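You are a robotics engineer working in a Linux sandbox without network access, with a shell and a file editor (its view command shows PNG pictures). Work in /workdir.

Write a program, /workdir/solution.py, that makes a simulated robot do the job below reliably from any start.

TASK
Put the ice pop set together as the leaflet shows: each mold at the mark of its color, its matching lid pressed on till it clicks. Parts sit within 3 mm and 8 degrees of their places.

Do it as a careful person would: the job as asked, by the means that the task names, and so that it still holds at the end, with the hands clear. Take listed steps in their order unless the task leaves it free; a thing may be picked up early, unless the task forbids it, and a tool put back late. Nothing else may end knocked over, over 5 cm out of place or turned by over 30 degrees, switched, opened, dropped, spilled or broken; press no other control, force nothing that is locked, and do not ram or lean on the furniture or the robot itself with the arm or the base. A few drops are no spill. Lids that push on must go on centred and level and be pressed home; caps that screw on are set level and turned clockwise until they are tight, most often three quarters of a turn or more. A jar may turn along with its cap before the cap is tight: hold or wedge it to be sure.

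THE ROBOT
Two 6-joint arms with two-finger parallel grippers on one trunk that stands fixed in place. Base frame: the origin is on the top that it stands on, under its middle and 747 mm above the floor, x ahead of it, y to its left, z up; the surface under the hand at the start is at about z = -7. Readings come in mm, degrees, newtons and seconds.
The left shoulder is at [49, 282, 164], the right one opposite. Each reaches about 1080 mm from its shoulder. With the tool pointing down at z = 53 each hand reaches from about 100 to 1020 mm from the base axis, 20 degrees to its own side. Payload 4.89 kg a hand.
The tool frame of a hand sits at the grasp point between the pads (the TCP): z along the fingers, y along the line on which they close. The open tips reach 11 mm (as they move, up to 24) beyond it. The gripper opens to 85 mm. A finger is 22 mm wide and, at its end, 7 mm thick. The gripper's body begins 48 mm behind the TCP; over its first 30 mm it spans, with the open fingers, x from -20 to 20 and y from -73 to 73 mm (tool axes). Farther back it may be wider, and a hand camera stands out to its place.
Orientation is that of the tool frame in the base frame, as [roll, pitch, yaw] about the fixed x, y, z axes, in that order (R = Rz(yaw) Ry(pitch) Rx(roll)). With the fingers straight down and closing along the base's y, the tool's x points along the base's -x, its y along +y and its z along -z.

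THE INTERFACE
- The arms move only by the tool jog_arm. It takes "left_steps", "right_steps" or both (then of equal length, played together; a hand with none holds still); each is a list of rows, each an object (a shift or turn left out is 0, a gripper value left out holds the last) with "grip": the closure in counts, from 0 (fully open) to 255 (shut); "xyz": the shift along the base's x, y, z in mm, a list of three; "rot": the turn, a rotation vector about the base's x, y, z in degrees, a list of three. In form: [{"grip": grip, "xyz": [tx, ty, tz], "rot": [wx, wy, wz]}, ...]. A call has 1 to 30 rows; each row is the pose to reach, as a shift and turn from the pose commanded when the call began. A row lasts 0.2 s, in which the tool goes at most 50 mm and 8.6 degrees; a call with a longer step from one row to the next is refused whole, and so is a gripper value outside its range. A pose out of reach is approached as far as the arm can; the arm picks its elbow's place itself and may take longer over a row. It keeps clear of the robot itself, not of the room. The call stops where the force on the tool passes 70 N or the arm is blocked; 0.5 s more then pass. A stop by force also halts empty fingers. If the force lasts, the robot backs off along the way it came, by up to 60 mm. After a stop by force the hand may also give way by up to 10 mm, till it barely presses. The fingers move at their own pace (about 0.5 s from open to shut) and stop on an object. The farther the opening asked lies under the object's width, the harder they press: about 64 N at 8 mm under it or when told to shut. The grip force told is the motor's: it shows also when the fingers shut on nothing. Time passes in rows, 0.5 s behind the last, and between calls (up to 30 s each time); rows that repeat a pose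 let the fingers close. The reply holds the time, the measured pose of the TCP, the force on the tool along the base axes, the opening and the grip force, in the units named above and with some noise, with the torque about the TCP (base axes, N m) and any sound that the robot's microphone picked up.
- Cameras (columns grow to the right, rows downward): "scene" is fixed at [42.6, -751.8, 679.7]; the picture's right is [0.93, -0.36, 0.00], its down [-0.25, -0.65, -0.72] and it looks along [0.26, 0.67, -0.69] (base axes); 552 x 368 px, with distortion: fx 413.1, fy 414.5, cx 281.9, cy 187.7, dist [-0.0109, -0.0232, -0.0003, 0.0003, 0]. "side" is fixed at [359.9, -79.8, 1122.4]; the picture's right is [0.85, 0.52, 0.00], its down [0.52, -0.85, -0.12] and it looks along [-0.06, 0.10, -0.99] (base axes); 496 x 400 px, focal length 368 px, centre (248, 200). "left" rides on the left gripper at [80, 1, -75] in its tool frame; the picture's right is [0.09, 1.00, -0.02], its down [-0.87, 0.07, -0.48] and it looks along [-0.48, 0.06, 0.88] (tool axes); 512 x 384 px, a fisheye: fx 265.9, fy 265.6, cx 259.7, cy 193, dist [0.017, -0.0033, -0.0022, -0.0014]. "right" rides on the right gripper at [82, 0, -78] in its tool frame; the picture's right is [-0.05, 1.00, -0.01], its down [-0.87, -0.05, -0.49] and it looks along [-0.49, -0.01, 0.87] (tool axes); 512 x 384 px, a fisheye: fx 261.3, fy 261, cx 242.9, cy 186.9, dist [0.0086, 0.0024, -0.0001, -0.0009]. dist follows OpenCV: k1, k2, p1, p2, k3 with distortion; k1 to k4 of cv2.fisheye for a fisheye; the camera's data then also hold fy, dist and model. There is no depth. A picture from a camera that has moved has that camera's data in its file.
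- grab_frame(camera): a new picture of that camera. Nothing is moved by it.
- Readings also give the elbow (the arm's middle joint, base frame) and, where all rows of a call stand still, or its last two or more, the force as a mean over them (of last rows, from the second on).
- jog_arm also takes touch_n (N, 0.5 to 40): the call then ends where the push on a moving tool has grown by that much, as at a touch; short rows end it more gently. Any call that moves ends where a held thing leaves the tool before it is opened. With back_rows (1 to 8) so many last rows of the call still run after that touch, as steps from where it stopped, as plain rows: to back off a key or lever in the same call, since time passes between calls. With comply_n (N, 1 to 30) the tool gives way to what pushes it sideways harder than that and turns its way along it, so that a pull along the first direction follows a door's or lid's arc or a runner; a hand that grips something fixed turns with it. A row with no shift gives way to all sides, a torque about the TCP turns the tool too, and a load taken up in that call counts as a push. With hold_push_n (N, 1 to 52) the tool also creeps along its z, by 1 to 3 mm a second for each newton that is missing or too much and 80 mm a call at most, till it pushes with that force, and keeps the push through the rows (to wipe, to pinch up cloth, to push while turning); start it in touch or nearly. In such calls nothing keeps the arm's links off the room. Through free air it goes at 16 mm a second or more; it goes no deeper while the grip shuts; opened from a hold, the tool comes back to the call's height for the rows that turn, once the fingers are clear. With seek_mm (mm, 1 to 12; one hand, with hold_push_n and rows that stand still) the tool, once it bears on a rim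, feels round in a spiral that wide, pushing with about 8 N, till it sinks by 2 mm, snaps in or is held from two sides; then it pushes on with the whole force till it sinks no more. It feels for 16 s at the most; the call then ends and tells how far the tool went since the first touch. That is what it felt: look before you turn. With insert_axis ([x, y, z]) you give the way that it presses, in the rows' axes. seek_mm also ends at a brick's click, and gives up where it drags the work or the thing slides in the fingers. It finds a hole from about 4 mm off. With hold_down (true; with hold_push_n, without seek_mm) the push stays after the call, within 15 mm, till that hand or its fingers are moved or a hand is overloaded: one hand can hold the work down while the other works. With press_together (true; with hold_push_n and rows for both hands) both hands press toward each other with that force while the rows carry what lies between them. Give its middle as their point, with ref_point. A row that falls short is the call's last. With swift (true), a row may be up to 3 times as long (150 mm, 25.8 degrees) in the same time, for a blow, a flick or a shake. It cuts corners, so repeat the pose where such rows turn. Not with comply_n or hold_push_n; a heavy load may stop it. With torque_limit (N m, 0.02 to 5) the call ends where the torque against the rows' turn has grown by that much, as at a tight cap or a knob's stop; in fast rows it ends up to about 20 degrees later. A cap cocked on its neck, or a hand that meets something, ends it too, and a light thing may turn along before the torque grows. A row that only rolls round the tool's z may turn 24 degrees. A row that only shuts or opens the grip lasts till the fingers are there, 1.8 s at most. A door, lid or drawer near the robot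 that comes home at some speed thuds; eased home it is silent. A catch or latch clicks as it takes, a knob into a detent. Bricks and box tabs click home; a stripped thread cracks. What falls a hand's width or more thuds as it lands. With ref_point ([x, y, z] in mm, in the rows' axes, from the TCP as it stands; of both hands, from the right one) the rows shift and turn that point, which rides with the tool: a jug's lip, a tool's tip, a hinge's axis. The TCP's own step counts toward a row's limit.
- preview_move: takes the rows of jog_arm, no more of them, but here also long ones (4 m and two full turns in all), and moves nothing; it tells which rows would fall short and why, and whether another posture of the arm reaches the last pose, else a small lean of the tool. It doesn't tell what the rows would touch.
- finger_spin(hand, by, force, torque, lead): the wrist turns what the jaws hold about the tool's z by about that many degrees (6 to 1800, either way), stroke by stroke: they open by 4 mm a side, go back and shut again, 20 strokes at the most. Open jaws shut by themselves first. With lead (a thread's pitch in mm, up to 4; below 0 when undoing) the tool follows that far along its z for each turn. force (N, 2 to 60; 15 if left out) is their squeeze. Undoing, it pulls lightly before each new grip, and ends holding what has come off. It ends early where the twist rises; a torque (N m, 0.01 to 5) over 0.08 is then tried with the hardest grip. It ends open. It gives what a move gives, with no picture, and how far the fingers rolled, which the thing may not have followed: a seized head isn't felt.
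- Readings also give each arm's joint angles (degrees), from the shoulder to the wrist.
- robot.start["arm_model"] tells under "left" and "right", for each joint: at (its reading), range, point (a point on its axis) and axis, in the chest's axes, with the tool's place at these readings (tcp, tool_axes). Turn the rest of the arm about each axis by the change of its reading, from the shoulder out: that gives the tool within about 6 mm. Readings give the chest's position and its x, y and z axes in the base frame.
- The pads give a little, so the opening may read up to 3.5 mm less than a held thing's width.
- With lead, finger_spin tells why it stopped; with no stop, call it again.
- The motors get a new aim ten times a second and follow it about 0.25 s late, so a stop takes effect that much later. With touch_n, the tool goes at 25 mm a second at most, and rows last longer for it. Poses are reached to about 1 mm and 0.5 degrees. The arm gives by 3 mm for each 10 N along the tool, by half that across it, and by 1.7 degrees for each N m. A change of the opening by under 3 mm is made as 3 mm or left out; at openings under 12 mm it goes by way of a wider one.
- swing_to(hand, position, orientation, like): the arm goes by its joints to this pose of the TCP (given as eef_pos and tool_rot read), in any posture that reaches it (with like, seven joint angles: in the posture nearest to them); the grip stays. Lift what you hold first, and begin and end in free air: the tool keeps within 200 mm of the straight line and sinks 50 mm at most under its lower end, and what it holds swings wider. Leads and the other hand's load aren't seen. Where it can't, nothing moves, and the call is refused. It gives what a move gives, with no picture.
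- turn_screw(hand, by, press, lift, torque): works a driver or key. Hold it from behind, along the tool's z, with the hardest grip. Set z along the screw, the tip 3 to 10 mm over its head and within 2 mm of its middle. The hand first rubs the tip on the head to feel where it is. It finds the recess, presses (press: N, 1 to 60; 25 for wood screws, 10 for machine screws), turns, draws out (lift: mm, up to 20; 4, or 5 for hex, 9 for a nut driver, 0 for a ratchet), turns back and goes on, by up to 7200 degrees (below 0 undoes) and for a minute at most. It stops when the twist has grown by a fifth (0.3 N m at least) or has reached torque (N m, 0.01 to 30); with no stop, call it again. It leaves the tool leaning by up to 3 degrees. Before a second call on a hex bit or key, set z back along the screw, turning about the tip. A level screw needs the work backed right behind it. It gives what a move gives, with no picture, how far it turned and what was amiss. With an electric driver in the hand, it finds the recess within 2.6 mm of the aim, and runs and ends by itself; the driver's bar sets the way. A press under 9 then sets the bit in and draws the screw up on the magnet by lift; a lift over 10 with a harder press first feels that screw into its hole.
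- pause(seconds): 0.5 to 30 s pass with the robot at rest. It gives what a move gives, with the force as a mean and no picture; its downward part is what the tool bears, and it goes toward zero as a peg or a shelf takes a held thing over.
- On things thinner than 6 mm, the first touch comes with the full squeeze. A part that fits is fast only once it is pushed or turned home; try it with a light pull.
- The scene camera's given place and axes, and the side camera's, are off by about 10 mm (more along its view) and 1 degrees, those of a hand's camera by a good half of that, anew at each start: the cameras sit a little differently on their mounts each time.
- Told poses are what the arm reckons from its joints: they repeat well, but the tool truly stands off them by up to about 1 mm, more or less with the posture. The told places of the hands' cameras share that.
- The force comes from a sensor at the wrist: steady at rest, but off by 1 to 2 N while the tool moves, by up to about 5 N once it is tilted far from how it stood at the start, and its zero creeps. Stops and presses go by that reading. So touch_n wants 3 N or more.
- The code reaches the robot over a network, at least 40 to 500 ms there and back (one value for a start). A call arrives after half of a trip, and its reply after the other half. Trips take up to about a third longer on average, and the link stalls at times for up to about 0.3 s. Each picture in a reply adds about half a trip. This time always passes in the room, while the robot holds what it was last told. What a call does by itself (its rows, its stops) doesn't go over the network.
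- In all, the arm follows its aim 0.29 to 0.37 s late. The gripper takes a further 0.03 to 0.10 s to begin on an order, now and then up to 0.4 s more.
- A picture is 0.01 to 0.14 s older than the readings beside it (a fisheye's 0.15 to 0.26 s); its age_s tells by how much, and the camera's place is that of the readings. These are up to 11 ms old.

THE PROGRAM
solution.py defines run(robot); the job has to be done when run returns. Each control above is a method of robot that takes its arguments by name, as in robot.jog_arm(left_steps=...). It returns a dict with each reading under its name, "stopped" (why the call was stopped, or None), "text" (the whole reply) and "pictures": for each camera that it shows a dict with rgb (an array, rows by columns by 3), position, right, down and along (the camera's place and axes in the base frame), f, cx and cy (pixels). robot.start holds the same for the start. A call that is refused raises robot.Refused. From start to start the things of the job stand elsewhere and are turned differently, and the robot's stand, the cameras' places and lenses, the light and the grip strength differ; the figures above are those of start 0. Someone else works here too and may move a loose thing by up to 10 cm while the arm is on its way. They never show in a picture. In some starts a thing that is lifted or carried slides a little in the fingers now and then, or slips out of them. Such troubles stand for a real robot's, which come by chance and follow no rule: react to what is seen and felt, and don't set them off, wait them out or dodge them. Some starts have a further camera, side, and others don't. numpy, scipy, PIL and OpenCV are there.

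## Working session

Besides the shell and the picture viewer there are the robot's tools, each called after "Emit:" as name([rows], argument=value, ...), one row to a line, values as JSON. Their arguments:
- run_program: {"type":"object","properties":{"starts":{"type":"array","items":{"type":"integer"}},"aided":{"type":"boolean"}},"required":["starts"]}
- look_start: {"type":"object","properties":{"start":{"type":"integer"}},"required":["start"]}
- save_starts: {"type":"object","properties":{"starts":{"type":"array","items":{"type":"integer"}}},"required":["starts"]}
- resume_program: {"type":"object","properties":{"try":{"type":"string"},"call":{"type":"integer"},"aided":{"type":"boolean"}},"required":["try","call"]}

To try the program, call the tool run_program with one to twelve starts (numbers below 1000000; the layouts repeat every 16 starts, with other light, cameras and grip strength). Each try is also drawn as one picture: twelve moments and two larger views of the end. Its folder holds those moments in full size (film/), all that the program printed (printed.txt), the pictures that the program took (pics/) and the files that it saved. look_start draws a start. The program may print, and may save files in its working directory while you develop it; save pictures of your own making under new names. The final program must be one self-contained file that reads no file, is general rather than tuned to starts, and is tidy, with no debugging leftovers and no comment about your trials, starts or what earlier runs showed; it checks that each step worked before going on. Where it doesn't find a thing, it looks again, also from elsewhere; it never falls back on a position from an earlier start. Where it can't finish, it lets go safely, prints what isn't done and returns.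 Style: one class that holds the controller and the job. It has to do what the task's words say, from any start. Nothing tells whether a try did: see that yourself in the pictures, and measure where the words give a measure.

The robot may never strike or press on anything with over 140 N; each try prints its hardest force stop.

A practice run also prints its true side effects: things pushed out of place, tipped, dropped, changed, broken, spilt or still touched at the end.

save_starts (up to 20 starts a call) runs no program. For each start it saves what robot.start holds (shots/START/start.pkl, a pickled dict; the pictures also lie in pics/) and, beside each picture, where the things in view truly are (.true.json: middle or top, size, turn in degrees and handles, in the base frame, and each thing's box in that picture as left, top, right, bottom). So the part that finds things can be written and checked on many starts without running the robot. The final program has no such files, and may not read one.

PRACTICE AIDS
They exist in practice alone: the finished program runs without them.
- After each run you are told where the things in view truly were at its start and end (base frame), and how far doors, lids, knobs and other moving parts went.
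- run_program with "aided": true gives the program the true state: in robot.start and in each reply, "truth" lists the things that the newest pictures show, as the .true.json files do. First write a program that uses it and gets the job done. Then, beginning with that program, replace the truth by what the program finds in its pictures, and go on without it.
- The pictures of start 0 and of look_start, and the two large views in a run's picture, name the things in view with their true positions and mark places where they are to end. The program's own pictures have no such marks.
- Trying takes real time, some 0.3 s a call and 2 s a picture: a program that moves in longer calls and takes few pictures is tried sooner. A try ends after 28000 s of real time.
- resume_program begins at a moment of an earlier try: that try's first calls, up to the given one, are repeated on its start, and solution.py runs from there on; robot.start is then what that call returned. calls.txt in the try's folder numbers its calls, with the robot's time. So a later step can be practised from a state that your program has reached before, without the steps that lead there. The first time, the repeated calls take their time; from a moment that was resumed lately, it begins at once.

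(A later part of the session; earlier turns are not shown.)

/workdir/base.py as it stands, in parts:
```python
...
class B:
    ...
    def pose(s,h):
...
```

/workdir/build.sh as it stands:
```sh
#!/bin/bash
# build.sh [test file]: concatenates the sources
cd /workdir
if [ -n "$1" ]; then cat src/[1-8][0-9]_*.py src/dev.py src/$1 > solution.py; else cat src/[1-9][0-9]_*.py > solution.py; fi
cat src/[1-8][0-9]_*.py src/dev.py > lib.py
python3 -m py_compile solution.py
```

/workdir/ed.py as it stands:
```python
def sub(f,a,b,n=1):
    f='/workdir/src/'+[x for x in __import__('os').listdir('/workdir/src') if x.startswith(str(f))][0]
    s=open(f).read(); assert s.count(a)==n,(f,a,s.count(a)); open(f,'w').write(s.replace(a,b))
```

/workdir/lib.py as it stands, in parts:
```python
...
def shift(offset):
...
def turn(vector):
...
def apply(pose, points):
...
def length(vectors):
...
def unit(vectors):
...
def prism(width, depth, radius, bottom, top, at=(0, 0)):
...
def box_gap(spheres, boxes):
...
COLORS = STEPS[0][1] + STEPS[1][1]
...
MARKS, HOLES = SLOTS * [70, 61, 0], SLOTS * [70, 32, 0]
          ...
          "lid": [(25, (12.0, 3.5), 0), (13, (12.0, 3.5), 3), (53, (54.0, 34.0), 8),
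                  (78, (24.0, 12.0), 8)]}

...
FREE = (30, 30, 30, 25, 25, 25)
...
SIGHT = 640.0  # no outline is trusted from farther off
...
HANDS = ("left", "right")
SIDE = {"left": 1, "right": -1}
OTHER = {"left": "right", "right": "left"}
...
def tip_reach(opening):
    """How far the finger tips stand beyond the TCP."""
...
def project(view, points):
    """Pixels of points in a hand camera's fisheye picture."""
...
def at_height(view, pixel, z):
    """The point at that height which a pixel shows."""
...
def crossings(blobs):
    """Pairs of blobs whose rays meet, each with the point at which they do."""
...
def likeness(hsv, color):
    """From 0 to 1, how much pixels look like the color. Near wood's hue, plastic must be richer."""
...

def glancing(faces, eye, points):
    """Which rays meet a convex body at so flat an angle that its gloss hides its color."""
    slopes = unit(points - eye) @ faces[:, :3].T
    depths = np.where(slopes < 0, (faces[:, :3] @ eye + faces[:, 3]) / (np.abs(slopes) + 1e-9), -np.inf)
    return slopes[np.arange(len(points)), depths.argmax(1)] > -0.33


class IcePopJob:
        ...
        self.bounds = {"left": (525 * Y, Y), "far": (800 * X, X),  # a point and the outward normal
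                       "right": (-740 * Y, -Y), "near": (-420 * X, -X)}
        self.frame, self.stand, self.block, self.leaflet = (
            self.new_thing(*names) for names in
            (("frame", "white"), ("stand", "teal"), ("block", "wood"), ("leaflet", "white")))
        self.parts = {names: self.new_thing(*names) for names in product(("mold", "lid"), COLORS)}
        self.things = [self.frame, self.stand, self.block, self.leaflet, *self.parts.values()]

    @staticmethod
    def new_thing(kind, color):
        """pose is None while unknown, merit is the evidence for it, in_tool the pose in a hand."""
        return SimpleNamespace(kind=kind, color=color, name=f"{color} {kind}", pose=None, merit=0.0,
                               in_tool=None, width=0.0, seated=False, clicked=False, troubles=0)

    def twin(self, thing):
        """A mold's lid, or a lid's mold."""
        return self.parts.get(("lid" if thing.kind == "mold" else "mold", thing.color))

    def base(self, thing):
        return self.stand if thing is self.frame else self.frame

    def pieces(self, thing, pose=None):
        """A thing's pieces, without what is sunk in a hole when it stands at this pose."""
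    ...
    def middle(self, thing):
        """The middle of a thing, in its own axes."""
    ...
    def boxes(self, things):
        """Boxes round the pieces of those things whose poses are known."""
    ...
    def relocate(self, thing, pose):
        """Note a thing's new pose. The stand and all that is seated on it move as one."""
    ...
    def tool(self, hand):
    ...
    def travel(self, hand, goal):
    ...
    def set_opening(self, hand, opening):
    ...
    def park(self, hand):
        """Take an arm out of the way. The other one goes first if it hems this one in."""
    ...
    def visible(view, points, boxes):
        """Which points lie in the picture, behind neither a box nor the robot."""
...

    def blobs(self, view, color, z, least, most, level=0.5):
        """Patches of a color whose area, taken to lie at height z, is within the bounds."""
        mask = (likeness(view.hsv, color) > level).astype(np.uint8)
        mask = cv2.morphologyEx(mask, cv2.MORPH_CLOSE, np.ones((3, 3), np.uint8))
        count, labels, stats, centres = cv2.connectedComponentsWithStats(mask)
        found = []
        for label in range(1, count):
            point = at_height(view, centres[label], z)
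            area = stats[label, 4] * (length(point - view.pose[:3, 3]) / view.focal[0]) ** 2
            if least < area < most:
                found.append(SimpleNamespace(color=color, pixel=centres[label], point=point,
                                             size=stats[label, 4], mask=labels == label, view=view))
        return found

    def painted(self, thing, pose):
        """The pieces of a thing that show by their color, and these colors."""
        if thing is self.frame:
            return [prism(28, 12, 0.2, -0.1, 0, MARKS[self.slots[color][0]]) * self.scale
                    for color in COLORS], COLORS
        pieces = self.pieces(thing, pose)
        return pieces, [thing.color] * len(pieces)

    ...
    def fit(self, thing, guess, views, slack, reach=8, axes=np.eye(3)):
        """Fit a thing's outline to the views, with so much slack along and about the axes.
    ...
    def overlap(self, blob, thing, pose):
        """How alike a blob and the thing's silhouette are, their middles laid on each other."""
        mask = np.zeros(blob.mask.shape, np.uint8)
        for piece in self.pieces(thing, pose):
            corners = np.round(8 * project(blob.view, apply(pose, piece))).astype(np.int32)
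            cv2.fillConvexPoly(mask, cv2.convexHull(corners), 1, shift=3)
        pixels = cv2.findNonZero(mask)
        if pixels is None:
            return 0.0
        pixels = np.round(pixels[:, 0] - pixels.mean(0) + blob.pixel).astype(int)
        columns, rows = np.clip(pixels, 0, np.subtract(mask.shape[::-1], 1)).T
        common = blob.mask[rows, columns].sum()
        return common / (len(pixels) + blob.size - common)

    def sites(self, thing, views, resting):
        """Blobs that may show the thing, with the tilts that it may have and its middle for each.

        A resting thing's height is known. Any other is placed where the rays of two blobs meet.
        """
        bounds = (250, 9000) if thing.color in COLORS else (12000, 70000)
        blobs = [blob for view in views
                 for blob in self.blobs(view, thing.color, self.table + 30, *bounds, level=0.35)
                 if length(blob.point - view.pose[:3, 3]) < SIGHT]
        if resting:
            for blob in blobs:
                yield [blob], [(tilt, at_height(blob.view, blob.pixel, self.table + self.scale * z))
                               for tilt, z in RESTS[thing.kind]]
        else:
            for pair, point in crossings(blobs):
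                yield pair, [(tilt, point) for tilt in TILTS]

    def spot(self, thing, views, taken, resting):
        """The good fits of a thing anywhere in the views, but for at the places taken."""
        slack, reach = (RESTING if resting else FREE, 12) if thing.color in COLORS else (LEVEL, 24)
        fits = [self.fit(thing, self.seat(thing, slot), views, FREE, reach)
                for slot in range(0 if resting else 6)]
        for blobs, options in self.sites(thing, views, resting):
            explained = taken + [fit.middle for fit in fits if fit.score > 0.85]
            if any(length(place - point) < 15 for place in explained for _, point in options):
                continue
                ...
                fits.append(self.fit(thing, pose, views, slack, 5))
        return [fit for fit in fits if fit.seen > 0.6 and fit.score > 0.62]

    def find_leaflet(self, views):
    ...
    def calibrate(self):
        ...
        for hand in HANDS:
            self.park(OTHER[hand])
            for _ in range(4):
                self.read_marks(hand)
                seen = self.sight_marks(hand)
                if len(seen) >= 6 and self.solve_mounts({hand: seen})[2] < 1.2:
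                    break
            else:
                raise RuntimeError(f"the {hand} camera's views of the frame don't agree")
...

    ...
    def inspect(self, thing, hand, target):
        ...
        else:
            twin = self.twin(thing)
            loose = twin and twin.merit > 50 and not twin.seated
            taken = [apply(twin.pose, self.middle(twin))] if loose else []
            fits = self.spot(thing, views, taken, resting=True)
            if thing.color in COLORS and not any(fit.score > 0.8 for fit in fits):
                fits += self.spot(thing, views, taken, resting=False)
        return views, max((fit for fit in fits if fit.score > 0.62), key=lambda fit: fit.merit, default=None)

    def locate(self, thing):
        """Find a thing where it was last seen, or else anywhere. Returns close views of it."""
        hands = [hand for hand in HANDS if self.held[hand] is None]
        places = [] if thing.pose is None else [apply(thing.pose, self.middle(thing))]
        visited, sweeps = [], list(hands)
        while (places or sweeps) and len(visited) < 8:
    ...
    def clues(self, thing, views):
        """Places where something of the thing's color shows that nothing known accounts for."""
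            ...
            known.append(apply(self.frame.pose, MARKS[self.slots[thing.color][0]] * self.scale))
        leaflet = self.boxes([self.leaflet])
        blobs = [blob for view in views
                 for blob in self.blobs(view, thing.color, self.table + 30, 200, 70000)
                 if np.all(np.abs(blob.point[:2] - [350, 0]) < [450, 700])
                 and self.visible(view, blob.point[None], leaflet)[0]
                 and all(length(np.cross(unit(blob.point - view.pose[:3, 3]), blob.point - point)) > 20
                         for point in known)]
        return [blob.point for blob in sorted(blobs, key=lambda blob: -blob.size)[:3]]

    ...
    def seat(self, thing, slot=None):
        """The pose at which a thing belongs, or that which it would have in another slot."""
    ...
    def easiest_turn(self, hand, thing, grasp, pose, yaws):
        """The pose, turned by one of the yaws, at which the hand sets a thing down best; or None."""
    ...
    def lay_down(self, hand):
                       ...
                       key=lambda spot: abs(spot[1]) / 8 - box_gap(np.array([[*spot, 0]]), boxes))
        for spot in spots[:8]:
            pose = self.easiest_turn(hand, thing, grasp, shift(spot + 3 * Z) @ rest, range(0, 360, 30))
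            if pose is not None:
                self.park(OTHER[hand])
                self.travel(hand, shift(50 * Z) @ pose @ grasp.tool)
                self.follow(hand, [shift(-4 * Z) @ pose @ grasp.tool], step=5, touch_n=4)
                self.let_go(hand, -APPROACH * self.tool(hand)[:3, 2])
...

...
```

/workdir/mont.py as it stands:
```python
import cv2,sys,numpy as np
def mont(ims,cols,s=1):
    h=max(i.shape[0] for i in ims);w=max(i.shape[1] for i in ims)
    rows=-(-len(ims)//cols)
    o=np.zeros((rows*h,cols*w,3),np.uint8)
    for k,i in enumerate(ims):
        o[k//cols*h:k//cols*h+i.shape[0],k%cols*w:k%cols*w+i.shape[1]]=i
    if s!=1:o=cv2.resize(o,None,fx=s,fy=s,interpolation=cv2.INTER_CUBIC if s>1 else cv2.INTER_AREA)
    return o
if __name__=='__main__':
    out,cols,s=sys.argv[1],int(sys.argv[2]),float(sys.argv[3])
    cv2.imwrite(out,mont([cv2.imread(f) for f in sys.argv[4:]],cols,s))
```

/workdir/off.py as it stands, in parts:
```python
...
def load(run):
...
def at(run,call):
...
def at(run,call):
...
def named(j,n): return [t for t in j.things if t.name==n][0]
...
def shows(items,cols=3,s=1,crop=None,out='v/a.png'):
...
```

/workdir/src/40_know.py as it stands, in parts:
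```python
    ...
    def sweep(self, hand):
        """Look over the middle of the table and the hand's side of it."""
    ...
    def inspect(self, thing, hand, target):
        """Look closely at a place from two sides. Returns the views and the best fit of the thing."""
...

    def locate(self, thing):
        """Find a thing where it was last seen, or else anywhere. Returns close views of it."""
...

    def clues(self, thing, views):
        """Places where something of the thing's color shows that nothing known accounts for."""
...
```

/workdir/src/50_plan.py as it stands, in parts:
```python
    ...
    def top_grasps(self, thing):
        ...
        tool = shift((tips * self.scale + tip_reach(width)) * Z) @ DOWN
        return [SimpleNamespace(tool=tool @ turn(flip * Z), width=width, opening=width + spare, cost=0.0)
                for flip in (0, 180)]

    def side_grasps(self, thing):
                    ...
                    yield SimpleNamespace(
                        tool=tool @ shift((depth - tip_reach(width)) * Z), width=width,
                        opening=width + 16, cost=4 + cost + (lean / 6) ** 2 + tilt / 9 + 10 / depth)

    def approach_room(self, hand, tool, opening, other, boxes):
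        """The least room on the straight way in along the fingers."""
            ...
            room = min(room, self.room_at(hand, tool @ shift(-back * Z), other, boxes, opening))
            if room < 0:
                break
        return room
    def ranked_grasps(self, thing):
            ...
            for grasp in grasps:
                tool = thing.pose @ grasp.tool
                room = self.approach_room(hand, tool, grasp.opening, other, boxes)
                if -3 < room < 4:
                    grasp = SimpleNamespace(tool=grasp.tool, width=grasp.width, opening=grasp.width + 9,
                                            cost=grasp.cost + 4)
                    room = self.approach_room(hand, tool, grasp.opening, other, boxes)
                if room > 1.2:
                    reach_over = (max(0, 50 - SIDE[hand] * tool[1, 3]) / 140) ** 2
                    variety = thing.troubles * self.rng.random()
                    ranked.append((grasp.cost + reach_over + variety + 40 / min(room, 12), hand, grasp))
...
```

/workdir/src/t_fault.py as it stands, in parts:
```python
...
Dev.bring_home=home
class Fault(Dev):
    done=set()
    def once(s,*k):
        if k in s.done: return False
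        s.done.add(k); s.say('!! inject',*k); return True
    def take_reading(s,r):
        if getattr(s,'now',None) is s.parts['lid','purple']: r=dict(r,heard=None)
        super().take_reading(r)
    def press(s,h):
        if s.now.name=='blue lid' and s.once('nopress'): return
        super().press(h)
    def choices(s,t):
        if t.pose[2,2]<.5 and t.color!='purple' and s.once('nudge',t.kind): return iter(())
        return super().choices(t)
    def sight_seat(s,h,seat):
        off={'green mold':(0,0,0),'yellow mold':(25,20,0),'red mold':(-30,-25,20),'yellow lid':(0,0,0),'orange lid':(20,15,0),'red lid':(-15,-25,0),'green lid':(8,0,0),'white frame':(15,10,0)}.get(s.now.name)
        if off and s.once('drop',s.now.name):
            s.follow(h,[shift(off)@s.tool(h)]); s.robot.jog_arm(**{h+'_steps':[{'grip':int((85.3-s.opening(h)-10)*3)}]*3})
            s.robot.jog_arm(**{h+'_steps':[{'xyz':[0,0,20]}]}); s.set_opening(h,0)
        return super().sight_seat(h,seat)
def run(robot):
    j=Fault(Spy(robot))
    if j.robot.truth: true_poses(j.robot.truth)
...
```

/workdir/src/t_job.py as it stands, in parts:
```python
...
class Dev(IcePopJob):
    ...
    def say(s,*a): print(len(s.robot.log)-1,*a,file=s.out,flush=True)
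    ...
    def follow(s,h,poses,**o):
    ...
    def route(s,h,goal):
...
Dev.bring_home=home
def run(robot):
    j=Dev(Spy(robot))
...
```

```bash
cd /workdir && cp -r src /tmp/src_016 && python3 - <<'E'
from ed import sub
sub(10,'''def glancing(faces, eye, points):''','''def silhouette(view, pieces, pose):
    """The pixels that convex pieces cover."""
    mask = np.zeros(view.raw.shape[:2], np.uint8)
    for piece in pieces:
        corners = np.round(8 * project(view, apply(pose, piece))).astype(np.int32)
        cv2.fillConvexPoly(mask, cv2.convexHull(corners), 1, shift=3)
    return mask


def glancing(faces, eye, points):''')
sub(10,'''                  (78, (24.0, 12.0), 8)]}''','''                  (78, (24.0, 12.0), 8), (90, (24.0, 12.0), 13)]}''')
sub(30,'''    def blobs(self, view, color, z, least, most, level=0.5):
        """Patches of a color whose area, taken to lie at height z, is within the bounds."""
        mask = (likeness(view.hsv, color) > level).astype(np.uint8)
''','''    @staticmethod
    def blobs(view, color, z, least, most, level):
        """Patches of a color whose area, taken to lie at height z, is within the bounds."""
        mask = (likeness(view.hsv, color) > level).astype(np.uint8)
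''')
sub(30,'''    def painted(self, thing, pose):
        """The pieces of a thing that show by their color, and these colors."""
        if thing is self.frame:
            return [prism(28, 12, 0.2, -0.1, 0, MARKS[self.slots[color][0]]) * self.scale
                    for color in COLORS], COLORS
''','''    def patches(self, thing, views, unexplained):
        """Blobs that may show a thing; if so asked, without what its mark and its twin cover."""
        bounds = (250, 9000) if thing.color in COLORS else (12000, 70000)
        twin, found = self.twin(thing), []
        for view in views:
            covered = 0
            if unexplained and twin:
                covered = silhouette(view, [self.mark(thing.color)], self.frame.pose)
                if twin.pose is not None:
                    covered |= silhouette(view, self.pieces(twin), twin.pose)
                covered = cv2.dilate(covered, np.ones((7, 7), np.uint8))
            found += self.blobs(view, thing.color, self.table + 30, *bounds, 0.35 + covered)
        return [blob for blob in found if length(blob.point - blob.view.pose[:3, 3]) < SIGHT]

    def mark(self, color):
        return prism(28, 12, 0.2, -0.1, 0, MARKS[self.slots[color][0]]) * self.scale

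    def painted(self, thing, pose):
        """The pieces of a thing that show by their color, and these colors."""
        if thing is self.frame:
            return [self.mark(color) for color in COLORS], COLORS
''')
sub(30,'''        mask = np.zeros(blob.mask.shape, np.uint8)
        for piece in self.pieces(thing, pose):
            corners = np.round(8 * project(blob.view, apply(pose, piece))).astype(np.int32)
            cv2.fillConvexPoly(mask, cv2.convexHull(corners), 1, shift=3)
        pixels = cv2.findNonZero(mask)
''','''        pixels = cv2.findNonZero(silhouette(blob.view, self.pieces(thing, pose), pose))
''')
sub(30,'np.subtract(mask.shape[::-1], 1)','np.subtract(blob.mask.shape[::-1], 1)')
sub(30,'''        bounds = (250, 9000) if thing.color in COLORS else (12000, 70000)
        blobs = [blob for view in views
                 for blob in self.blobs(view, thing.color, self.table + 30, *bounds, level=0.35)
                 if length(blob.point - view.pose[:3, 3]) < SIGHT]
        if resting:''','''        blobs = self.patches(thing, views, unexplained=False)
        if resting:''')
sub(30,'''            for pair, point in crossings(blobs):
                yield pair, [(tilt''','''            for pair, point in crossings(self.patches(thing, views, unexplained=True) + blobs):
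                yield pair, [(tilt''')
sub(30,'''        return [fit for fit in fits if fit.seen > 0.6 and fit.score > 0.62]
''','''        solid = self.boxes(part for part in self.parts.values() if part.seated)
        return [fit for fit in fits if fit.seen > 0.6 and fit.score > 0.62
                and box_gap(np.array([[*fit.middle + 4 * Z, 0]]), solid) > 0]
''')
sub(40,'''        twin = self.twin(thing)
        known = [apply(twin.pose, z * Z) for z in (20, 50, 80) if twin and twin.pose is not None]
        if thing.color in COLORS:
            known.append(apply(self.frame.pose, MARKS[self.slots[thing.color][0]] * self.scale))
        leaflet = self.boxes([self.leaflet])
        blobs = [blob for view in views
                 for blob in self.blobs(view, thing.color, self.table + 30, 200, 70000)
                 if np.all(np.abs(blob.point[:2] - [350, 0]) < [450, 700])
                 and self.visible(view, blob.point[None], leaflet)[0]
                 and all(length(np.cross(unit(blob.point - view.pose[:3, 3]), blob.point - point)) > 20
                         for point in known)]
        return [blob.point for blob in sorted(blobs, key=lambda blob: -blob.size)[:3]]
''','''        leaflet = self.boxes([self.leaflet])
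        blobs = [blob for blob in self.patches(thing, views, unexplained=True)
                 if np.all(np.abs(blob.point[:2] - [350, 0]) < [450, 700])
                 and self.visible(blob.view, blob.point[None], leaflet)[0]]
        blobs.sort(key=lambda blob: -(likeness(blob.view.hsv[blob.mask], thing.color) > 0.9).sum())
        return [blob.point for blob in blobs[:3]]
''')
sub(50,'''                        tool=tool @ shift((depth - tip_reach(width)) * Z), width=width,
''','''                        tool=tool @ shift((depth - tip_reach(width)) * Z), width=width, depth=depth,
''')
sub(50,'''        return [SimpleNamespace(tool=tool @ turn(flip * Z), width=width, opening=width + spare, cost=0.0)
                for flip in (0, 180)]''','''        return [SimpleNamespace(tool=tool @ turn(flip * Z), width=width, depth=0.0,
                                opening=width + spare, cost=0.0) for flip in (0, 180)]''')
sub(50,'''            if room < 0:
                break''','''            if room < -4:
                break''')
sub(50,'''                tool = thing.pose @ grasp.tool
                room = self.approach_room(hand, tool, grasp.opening, other, boxes)
                if -3 < room < 4:
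                    grasp = SimpleNamespace(tool=grasp.tool, width=grasp.width, opening=grasp.width + 9,
                                            cost=grasp.cost + 4)
                    room = self.approach_room(hand, tool, grasp.opening, other, boxes)
                if room > 1.2:
                    reach_over = (max(0, 50 - SIDE[hand] * tool[1, 3]) / 140) ** 2
''','''                for grasp in self.cramped(grasp):
                    room = self.approach_room(hand, thing.pose @ grasp.tool, grasp.opening, other, boxes)
                    if not -9 < room < 4 or (room > 1.2 and grasp.cost > 0):
                        break
                room += 0.5 * thing.troubles
                if room > 1.2:
                    reach_over = (max(0, 50 - SIDE[hand] * thing.pose[1, 3]) / 140) ** 2
''')
E
sed -n '/def ranked_grasps/,/return sorted/p' src/50_plan.py
```

```text
    def ranked_grasps(self, thing):
        """The free grasps of a thing where it is, as (cost, hand, grasp), the best first."""
        grasps = [] if thing is self.frame else list(self.side_grasps(thing))
        own = self.boxes([thing])
        grasps = [grasp for grasp in grasps if box_gap(
            moved(thing.pose @ grasp.tool, gripper_spheres(round(grasp.width + 12))), own) > 0]
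        if thing.pose[2, 2] > 0.6:
            grasps += self.top_grasps(thing)
        boxes, ranked = self.obstacles(thing), []
        for hand in HANDS:
            other = self.parked(OTHER[hand])
            for grasp in grasps:
                for grasp in self.cramped(grasp):
                    room = self.approach_room(hand, thing.pose @ grasp.tool, grasp.opening, other, boxes)
                    if not -9 < room < 4 or (room > 1.2 and grasp.cost > 0):
                        break
                room += 0.5 * thing.troubles
                if room > 1.2:
                    reach_over = (max(0, 50 - SIDE[hand] * thing.pose[1, 3]) / 140) ** 2
                    variety = thing.troubles * self.rng.random()
                    ranked.append((grasp.cost + reach_over + variety + 40 / min(room, 12), hand, grasp))
        return sorted(ranked, key=lambda choice: choice[0])
```

```bash
cd /workdir && python3 - <<'E'
from ed import sub
sub(50,'''                for grasp in self.cramped(grasp):
                    room = self.approach_room(hand, thing.pose @ grasp.tool, grasp.opening, other, boxes)
                    if not -9 < room < 4 or (room > 1.2 and grasp.cost > 0):
                        break
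                room += 0.5 * thing.troubles
                if room > 1.2:
                    reach_over = (max(0, 50 - SIDE[hand] * thing.pose[1, 3]) / 140) ** 2
''','''                grasp, room = self.fitted_in(hand, thing, grasp, other, boxes)
                room += 0.5 * thing.troubles
                if room > 1.2:
                    reach_over = (max(0, 50 - SIDE[hand] * (thing.pose @ grasp.tool)[1, 3]) / 140) ** 2
''')
sub(50,'''    def ranked_grasps(self, thing):''','''    def fitted_in(self, hand, thing, grasp, other, boxes):
        """A grasp and its room. In a tight spot the fingers open less, then also go less deep."""
        room = self.approach_room(hand, thing.pose @ grasp.tool, grasp.opening, other, boxes)
        for wanted, back in ((4, 0), (1.2, max(grasp.depth - 3, 0))):
            if -9 < room < wanted:
                grasp = SimpleNamespace(tool=grasp.tool @ shift(-back * Z), width=grasp.width,
                                        opening=grasp.width + 9, cost=grasp.cost + 4)
                room = self.approach_room(hand, thing.pose @ grasp.tool, grasp.opening, other, boxes)
        return grasp, room

    def ranked_grasps(self, thing):''')
sub(50,'''ranked[:6])


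    def pushes''','''ranked[:6])

    def pushes''')
E
./build.sh t_job.py; cat > a.py <<'E'
from off import *
def insp(j,t,views):
    twin=j.twin(t); loose=twin and twin.merit>50 and not twin.seated
    taken=[apply(twin.pose,j.middle(twin))] if loose else []
    fits=j.spot(t,views,taken,True)
    if not any(f.score>.8 for f in fits): fits+=j.spot(t,views,taken,False)
    return max(fits,key=lambda f:f.merit,default=None)
import sys
for run,name,lo,hi in (('016_start35','orange lid',1024,1204),('016_start35','orange lid',1312,1420),('016_start41','green mold',375,451)):
    j,vs,_=load(run)
    for l in open(f'runs/{run}/log.txt'):
        m=re.match(r'(\d+) inspect '+name,l)
        if m and lo<=int(m[1])<hi:
            c=[v.call for v in vs if v.call>int(m[1])][1]
            j,w=at(run,c); t=named(j,name); t0=time.time()
            f=insp(j,t,w[-2:])
            aim=at_height(w[-1],w[-1].centre+.1,50).round()
            print(run,c,aim,f and (f.middle.round(),round(f.score,2),round(f.merit)),[p[:2].round().tolist() for p in j.clues(t,w[-2:])],round(time.time()-t0,1))
j,w=at('016_start35',1204); t=named(j,'orange lid'); t.pose=pickle.load(open('/tmp/ol.pkl','rb'))
for t.troubles in (1,3):
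    t0=time.time(); R=j.ranked_grasps(t); print(len(R),[(round(c,1),h,g.width.round(),g.tool[2,2].round(2)) for c,h,g in R[:5]],time.time()-t0)
E
python3 a.py
```

```text
bash:  5689 Killed                     python3 a.py
```

```bash
cd /workdir && free -m; du -sh runs/016_start35/survey.pkl; df -h /workdir | tail -1; python3 - <<'E'
import re
s=open('a.py').read()
s=s.replace("    j,vs,_=load(run)\n","    at(run,0); import off; vs=off._c[run][1]\n")
s=s.replace("(('016_start35','orange lid',1024,1204),('016_start35','orange lid',1312,1420),('016_start41','green mold',375,451))","(('016_start35','orange lid',1024,1204),('016_start35','orange lid',1312,1420))")
open('a.py','w').write(s)
E
python3 -u a.py
```

```text
               total        used        free      shared  buff/cache   available
Mem:            3984         240        3843          13          50        3744
Swap:              0           0           0
170M	runs/016_start35/survey.pkl
/dev/vda        252G  6.3G   75G   8% /
016_start35 1033 [272. -62.  50.] (array([321.,  -9.,  99.]), np.float64(0.77), 69) [[313.0, 34.0], [380.0, -9.0], [356.0, -385.0]] 4.1
016_start35 1041 [357. -38.  50.] (array([321., -10., 101.]), np.float64(0.73), 53) [[298.0, 43.0], [332.0, -29.0], [392.0, -417.0]] 4.8
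016_start35 1049 [ 229. -278.   50.] None [[375.0, 65.0], [256.0, -56.0]] 1.3
016_start35 1058 [285.  55.  50.] (array([320., -10., 100.]), np.float64(0.81), 54) [[372.0, -31.0], [311.0, -75.0], [260.0, -249.0]] 4.6
016_start35 1067 [ 285. -373.   50.] None [[332.0, -359.0], [414.0, -633.0], [258.0, -61.0]] 4.4
016_start35 1075 [ 151. -613.   50.] None [] 0.5
016_start35 1095 [ 402. -676.   50.] None [] 0.2
016_start35 1104 [ 297. -563.   50.] None [[317.0, -385.0], [272.0, -364.0], [394.0, -371.0]] 1.8
016_start35 1112 [272. -63.  50.] (array([321.,  -9.,  98.]), np.float64(0.78), 68) [[313.0, 34.0], [382.0, -8.0], [254.0, -295.0]] 1.5
016_start35 1120 [375. -41.  50.] (array([321., -10., 101.]), np.float64(0.86), 97) [[341.0, -6.0], [269.0, 25.0], [242.0, -295.0]] 3.0
016_start35 1128 [ 327. -405.   50.] None [[466.0, -645.0], [342.0, -439.0], [268.0, -315.0]] 1.4
016_start35 1137 [255.  34.  50.] (array([322., -10.,  99.]), np.float64(0.86), 65) [[326.0, -63.0], [386.0, -19.0], [260.0, -236.0]] 3.0
016_start35 1146 [ 339. -254.   50.] None [[318.0, 47.0], [257.0, -57.0], [338.0, -415.0]] 2.1
016_start35 1154 [ 210. -637.   50.] None [[352.0, -417.0], [321.0, -444.0]] 0.3
016_start35 1163 [ 117. -580.   50.] None [[284.0, -389.0]] 2.8
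016_start35 1171 [ 264. -410.   50.] None [[255.0, -58.0], [332.0, -440.0]] 0.6
016_start35 1179 [280. -62.  50.] (array([322., -10., 101.]), np.float64(0.74), 70) [[305.0, 29.0], [381.0, -0.0], [279.0, -254.0]] 1.4
016_start35 1187 [230. -50.  50.] None [[340.0, 27.0], [354.0, -26.0], [387.0, -369.0]] 1.5
016_start35 1195 [310. -19.  50.] (array([321., -10., 101.]), np.float64(0.83), 91) [[292.0, -18.0], [356.0, 18.0], [305.0, -236.0]] 3.4
016_start35 1204 [234. -39.  50.] (array([322.,  -9.,  99.]), np.float64(0.77), 56) [[358.0, 27.0], [348.0, -29.0], [354.0, -354.0]] 4.8
016_start35 1321 [249. -70.  50.] (array([322., -11., 100.]), np.float64(0.78), 67) [[314.0, 15.0], [369.0, 11.0], [388.0, -373.0]] 1.9
016_start35 1329 [252. -71.  50.] (array([321., -11., 100.]), np.float64(0.81), 71) [[312.0, 12.0], [366.0, 14.0], [107.0, -557.0]] 1.8
016_start35 1337 [235. -55.  50.] None [[327.0, 26.0], [361.0, -21.0], [263.0, -323.0]] 2.1
016_start35 1345 [286. -31.  50.] (array([321., -11., 100.]), np.float64(0.76), 76) [[309.0, 18.0], [377.0, -15.0], [255.0, -296.0]] 4.9
016_start35 1353 [310. -31.  50.] (array([321., -11., 100.]), np.float64(0.81), 74) [[295.0, 8.0], [350.0, -7.0], [324.0, -359.0]] 2.1
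016_start35 1361 [264. -69.  50.] (array([321., -11., 100.]), np.float64(0.81), 69) [[316.0, -8.0], [353.0, 30.0], [391.0, -338.0]] 2.2
016_start35 1370 [232. -54.  50.] (array([321., -10.,  99.]), np.float64(0.8), 50) [[333.0, 29.0], [353.0, -25.0], [257.0, -335.0]] 4.2
016_start35 1378 [287. -33.  50.] (array([321., -11.,  99.]), np.float64(0.79), 83) [[306.0, 17.0], [376.0, -10.0], [285.0, -250.0]] 1.5
016_start35 1386 [343. -52.  50.] None [[298.0, 46.0], [348.0, -20.0], [331.0, -354.0]] 3.7
016_start35 1394 [ 215. -301.   50.] None [[372.0, 63.0], [256.0, -55.0], [256.0, -331.0]] 3.8
016_start35 1403 [285.  58.  50.] (array([320., -11.,  99.]), np.float64(0.85), 56) [[370.0, -35.0], [308.0, -84.0], [243.0, -232.0]] 1.4
016_start35 1412 [ 375. -412.   50.] None [[256.0, -57.0]] 0.6
016_start35 1420 [ 301. -369.   50.] None [[255.0, -56.0], [357.0, 137.0], [298.0, -280.0]] 0.5
33 [(np.float64(50.8), 'left', np.float64(11.0), np.float64(-0.87)), (np.float64(51.0), 'right', np.float64(11.0), np.float64(-0.87)), (np.float64(51.5), 'right', np.float64(11.0), np.float64(-0.87)), (np.float64(52.6), 'left', np.float64(11.0), np.float64(-0.95)), (np.float64(52.7), 'right', np.float64(11.0), np.float64(-0.95))] 2.277708053588867
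53 [(np.float64(46.0), 'right', np.float64(11.0), np.float64(-0.95)), (np.float64(46.5), 'left', np.float64(11.0), np.float64(-0.95)), (np.float64(46.5), 'left', np.float64(11.0), np.float64(-0.87)), (np.float64(46.9), 'right', np.float64(11.0), np.float64(-0.87)), (np.float64(47.5), 'right', np.float64(11.0), np.float64(-0.95))] 2.2594306468963623
```

```bash
cd /workdir && python3 - <<'E'
from ed import sub
s=open('src/40_know.py').read()
a=s.index('    def locate(self, thing):'); b=s.index('    def clues(self, thing, views):')
s=s[:a]+'''    def follow_up(self, thing, hands, places):
        """Inspect a few places, and those that turn up there. Returns close views of the thing."""
        visited = []
        while places and len(visited) < 4:
            visited.append(np.minimum(places[0], [np.inf, np.inf, self.table + 80]))
            hand = max(hands, key=lambda hand: SIDE[hand] * visited[-1][1])
            views, fit = self.inspect(thing, hand, visited[-1])
            if fit and length((fit.middle - visited[-1])[:2]) < 60:
                thing.pose, thing.merit = thing.pose if thing.seated else fit.pose, fit.merit
                self.relocate(thing, fit.pose)
                return views
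            places = [place for place in places + self.clues(thing, views)
                      if length((place - np.array(visited))[:, :2]).min() > 50]
            if fit:
                places.insert(0, fit.middle)
        return []

    def locate(self, thing):
        """Find a thing where it was last seen, or else anywhere. Returns close views of it."""
        hands = [hand for hand in HANDS if self.held[hand] is None]
        for sweeper in (None, *hands[::1 if thing.kind == "mold" else -1]):
            views = self.sweep(sweeper) if sweeper else []
            places = [] if thing.pose is None else [apply(thing.pose, self.middle(thing))]
            views = self.follow_up(thing, hands, places + self.clues(thing, views))
            if views:
                return views
        raise RuntimeError(f"the {thing.name} isn't found")

'''+s[b:]
open('src/40_know.py','w').write(s)
sub(40,'''        leaflet = self.boxes([self.leaflet])
''','''        known = self.boxes([self.leaflet, self.block])
''')
sub(40,'blob.point[None], leaflet)','blob.point[None], known)')
E
./build.sh t_job.py; python3 - <<'E'
s=open('/workdir/a.py').read()
s=s.replace("(('016_start35','orange lid',1024,1204),('016_start35','orange lid',1312,1420))","(('016_start41','green mold',375,451),)")
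s=s[:s.index("j,w=at('016_start35',1204)")]
s+='''
L=[v.call for v in vs if 375<v.call<452]
for c in L[1:4:2]+L[-1:]:
    j,w=at(run,c); t=named(j,name)
    for v in w[-2:]:
        f=j.fit(t,j.seat(t),[v],FREE,12); print(v.call,f.score,f.merit,f.seen)
    f=j.fit(t,j.seat(t),w[-2:],FREE,12); print(c,f.score,f.merit,f.seen,err(j,t,f.pose,w[-1]))
shows([(run,c) for c in L[:4]+L[-2:]],cols=3,s=2,crop=(130,80,390,300))
'''
open('/workdir/a.py','w').write(s)
E
python3 -u a.py; awk '$1>=1219 && $1<=1275' runs/016_start41/log.txt | grep -v measure_held | cut -c1-220 | head -30
```

```text
016_start41 383 [176. -75.  50.] None [[148.0, -10.0], [232.0, -41.0]] 2.9
016_start41 391 [228. -80.  50.] (array([170., -37.,  60.]), np.float64(1.0), 64) [[138.0, 1.0], [172.0, -40.0]] 2.4
016_start41 413 [ 150. -137.   50.] None [[155.0, 3.0], [218.0, -0.0]] 2.8
016_start41 421 [ 284. -284.   50.] None [[161.0, 28.0], [174.0, -48.0], [598.0, 143.0]] 0.8
016_start41 430 [145.  51.  50.] None [[144.0, -64.0], [198.0, -72.0]] 3.0
016_start41 451 [163. -77.  50.] (array([167., -34.,  56.]), np.float64(0.72), 39) [[160.0, -6.0], [183.0, -60.0]] 1.5
379 0.37820657963554066 -8.625193817134827 0.5436893203883495
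383 0.796875 24.56849541038611 0.6336633663366337
383 0.5553241213470774 8.844382221130013 0.6701030927835051 [1.7  3.32]
387 1.0 41.263789909752944 1.0
391 1.0 23.335176608543517 0.36607142857142855
391 0.9998247463281462 64.03338321444701 1.0 [2.48 3.99]
447 0.6833333333333333 14.420429616040296 0.6521739130434783
451 0.9985723058382671 46.03437149098771 0.7777777777777778
451 0.7212511973273485 38.720000769519075 0.7127659574468085 [3.34 1.87]
1219 !! inject drop red lid
1223 !! error in set_in the red lid has slipped from the right hand
1223 locate red lid
1223 inspect red lid right 
1231 inspect red lid right 
1239 pick red lid
1243   fit pick red lid score 0.92 seen 1.00 moved 0.5 0.1 err 1.1 34.8
1243 take right red lid  
1248   width 12.7 want 12.9 cost 20.0 40.1 [-0.2, 1.1, 3.3]
1251 lay_down right
1251 !! noway travel right at [98.0, -1.1, 151.5, 162.3, 132.7, -21.7] other [-19.7, -21.1, 90.0, 69.0, 90.0, -19.9] goal [ 62.26  54.34  48.86 100.2  112.45 -52.78]
1251 !! error in lay_down the right hand finds no free way
1251 lay_down right
1251 !! noway travel right at [98.0, -1.1, 151.5, 162.3, 132.7, -21.7] other [-19.7, -21.1, 90.0, 69.0, 90.0, -19.9] goal [ 62.26  54.34  48.86 100.2  112.45 -52.78]
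1251 !! error in lay_down the right hand finds no free way
1251 lay_down right
1251 !! noway travel right at [98.0, -1.1, 151.5, 162.3, 132.7, -21.7] other [-19.7, -21.1, 90.0, 69.0, 90.0, -19.9] goal [ 62.26  54.34  48.86 100.2  112.45 -52.78]
1251 !! error in lay_down the right hand finds no free way
1251 lay_down right
1256 locate red lid
1256 inspect red lid left 
1266 pick red lid
1270   fit pick red lid score 0.96 seen 0.85 moved 0.9 0.3 err 1.2 0.6
1270 take left red lid  
1275   width 12.7 want 12.9 cost 6.9 37.6 [-0.1, -0.1, 1.0]
```

View /workdir/v/a.png

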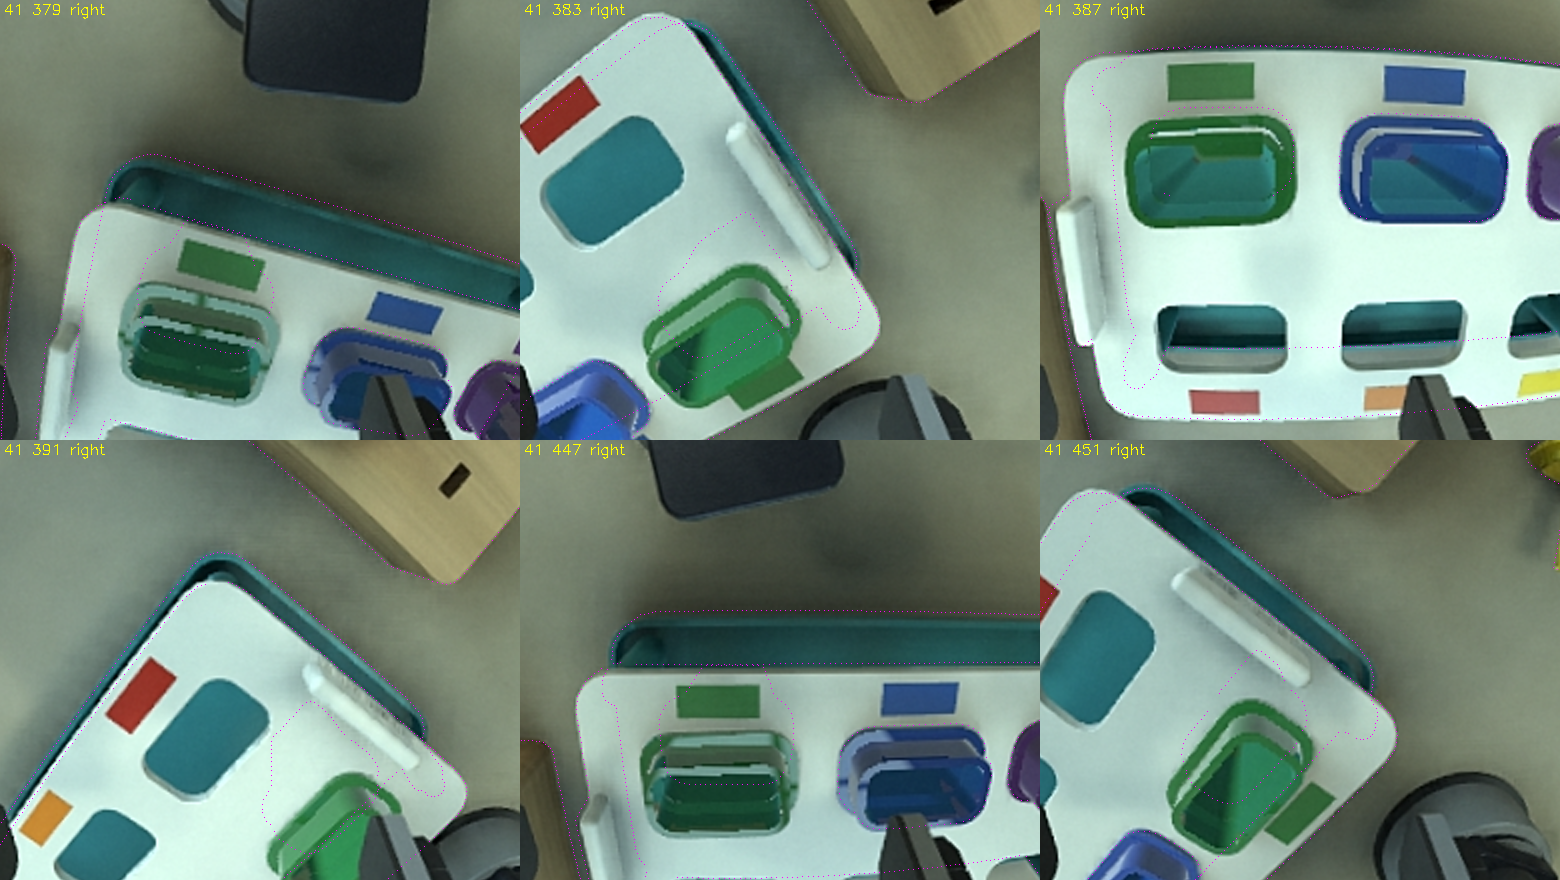

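```bash
cd /workdir && python3 - <<'E'
from ed import sub
sub(60,'''        for spot in spots[:8]:
            pose = self.easiest_turn(hand, thing, grasp, shift(spot + 3 * Z) @ rest, range(0, 360, 30))
            if pose is not None:
                self.park(OTHER[hand])
                self.travel(hand, shift(50 * Z) @ pose @ grasp.tool)
''','''        self.park(OTHER[hand])
        for spot in spots[:8]:
            pose = self.easiest_turn(hand, thing, grasp, shift(spot + 3 * Z) @ rest, range(0, 360, 30))
            poses = pose is not None and self.route(hand, shift(50 * Z) @ pose @ grasp.tool)
            if poses:
                self.arrive(hand, poses)
''')
s=open('src/t_job.py').read()
s=s[:s.index('def run(robot):')]+'''class Fault(Dev):
    done=set(); dice=None
    def once(s,p,*k):
        if s.dice is None: s.dice=np.random.default_rng(int(s.scale*1e6))
        if k in s.done or s.dice.random()>p: return False
        s.done.add(k); s.say('!! inject',*k); return True
    def drop(s,h):
        s.robot.jog_arm(**{h+'_steps':[{'grip':int((85.3-s.opening(h)-10)*3)}]*3})
        s.robot.jog_arm(**{h+'_steps':[{'xyz':[0,0,20]}]}); s.set_opening(h,0)
    def arrive(s,h,poses,**o):
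        if s.held[h] is not None and len(poses)>3 and s.once(.25,'carry',s.now.name):
            super().arrive(h,poses[:s.dice.integers(1,len(poses))],**o); s.drop(h)
            raise RuntimeError('still held')
        super().arrive(h,poses,**o)
    def sight_seat(s,h,seat):
        if s.once(.5,'drop',s.now.name):
            s.follow(h,[shift(s.dice.uniform([-30,-30,0],[30,30,20]))@s.tool(h)]); s.drop(h)
        s.done.add(('drop',s.now.name))
        return super().sight_seat(h,seat)
'''+s[s.index('def run(robot):'):].replace('j=Dev(','j=Fault(')
open('src/t_fault2.py','w').write(s)
E
./build.sh t_fault2.py
```

```text
(no output)
```

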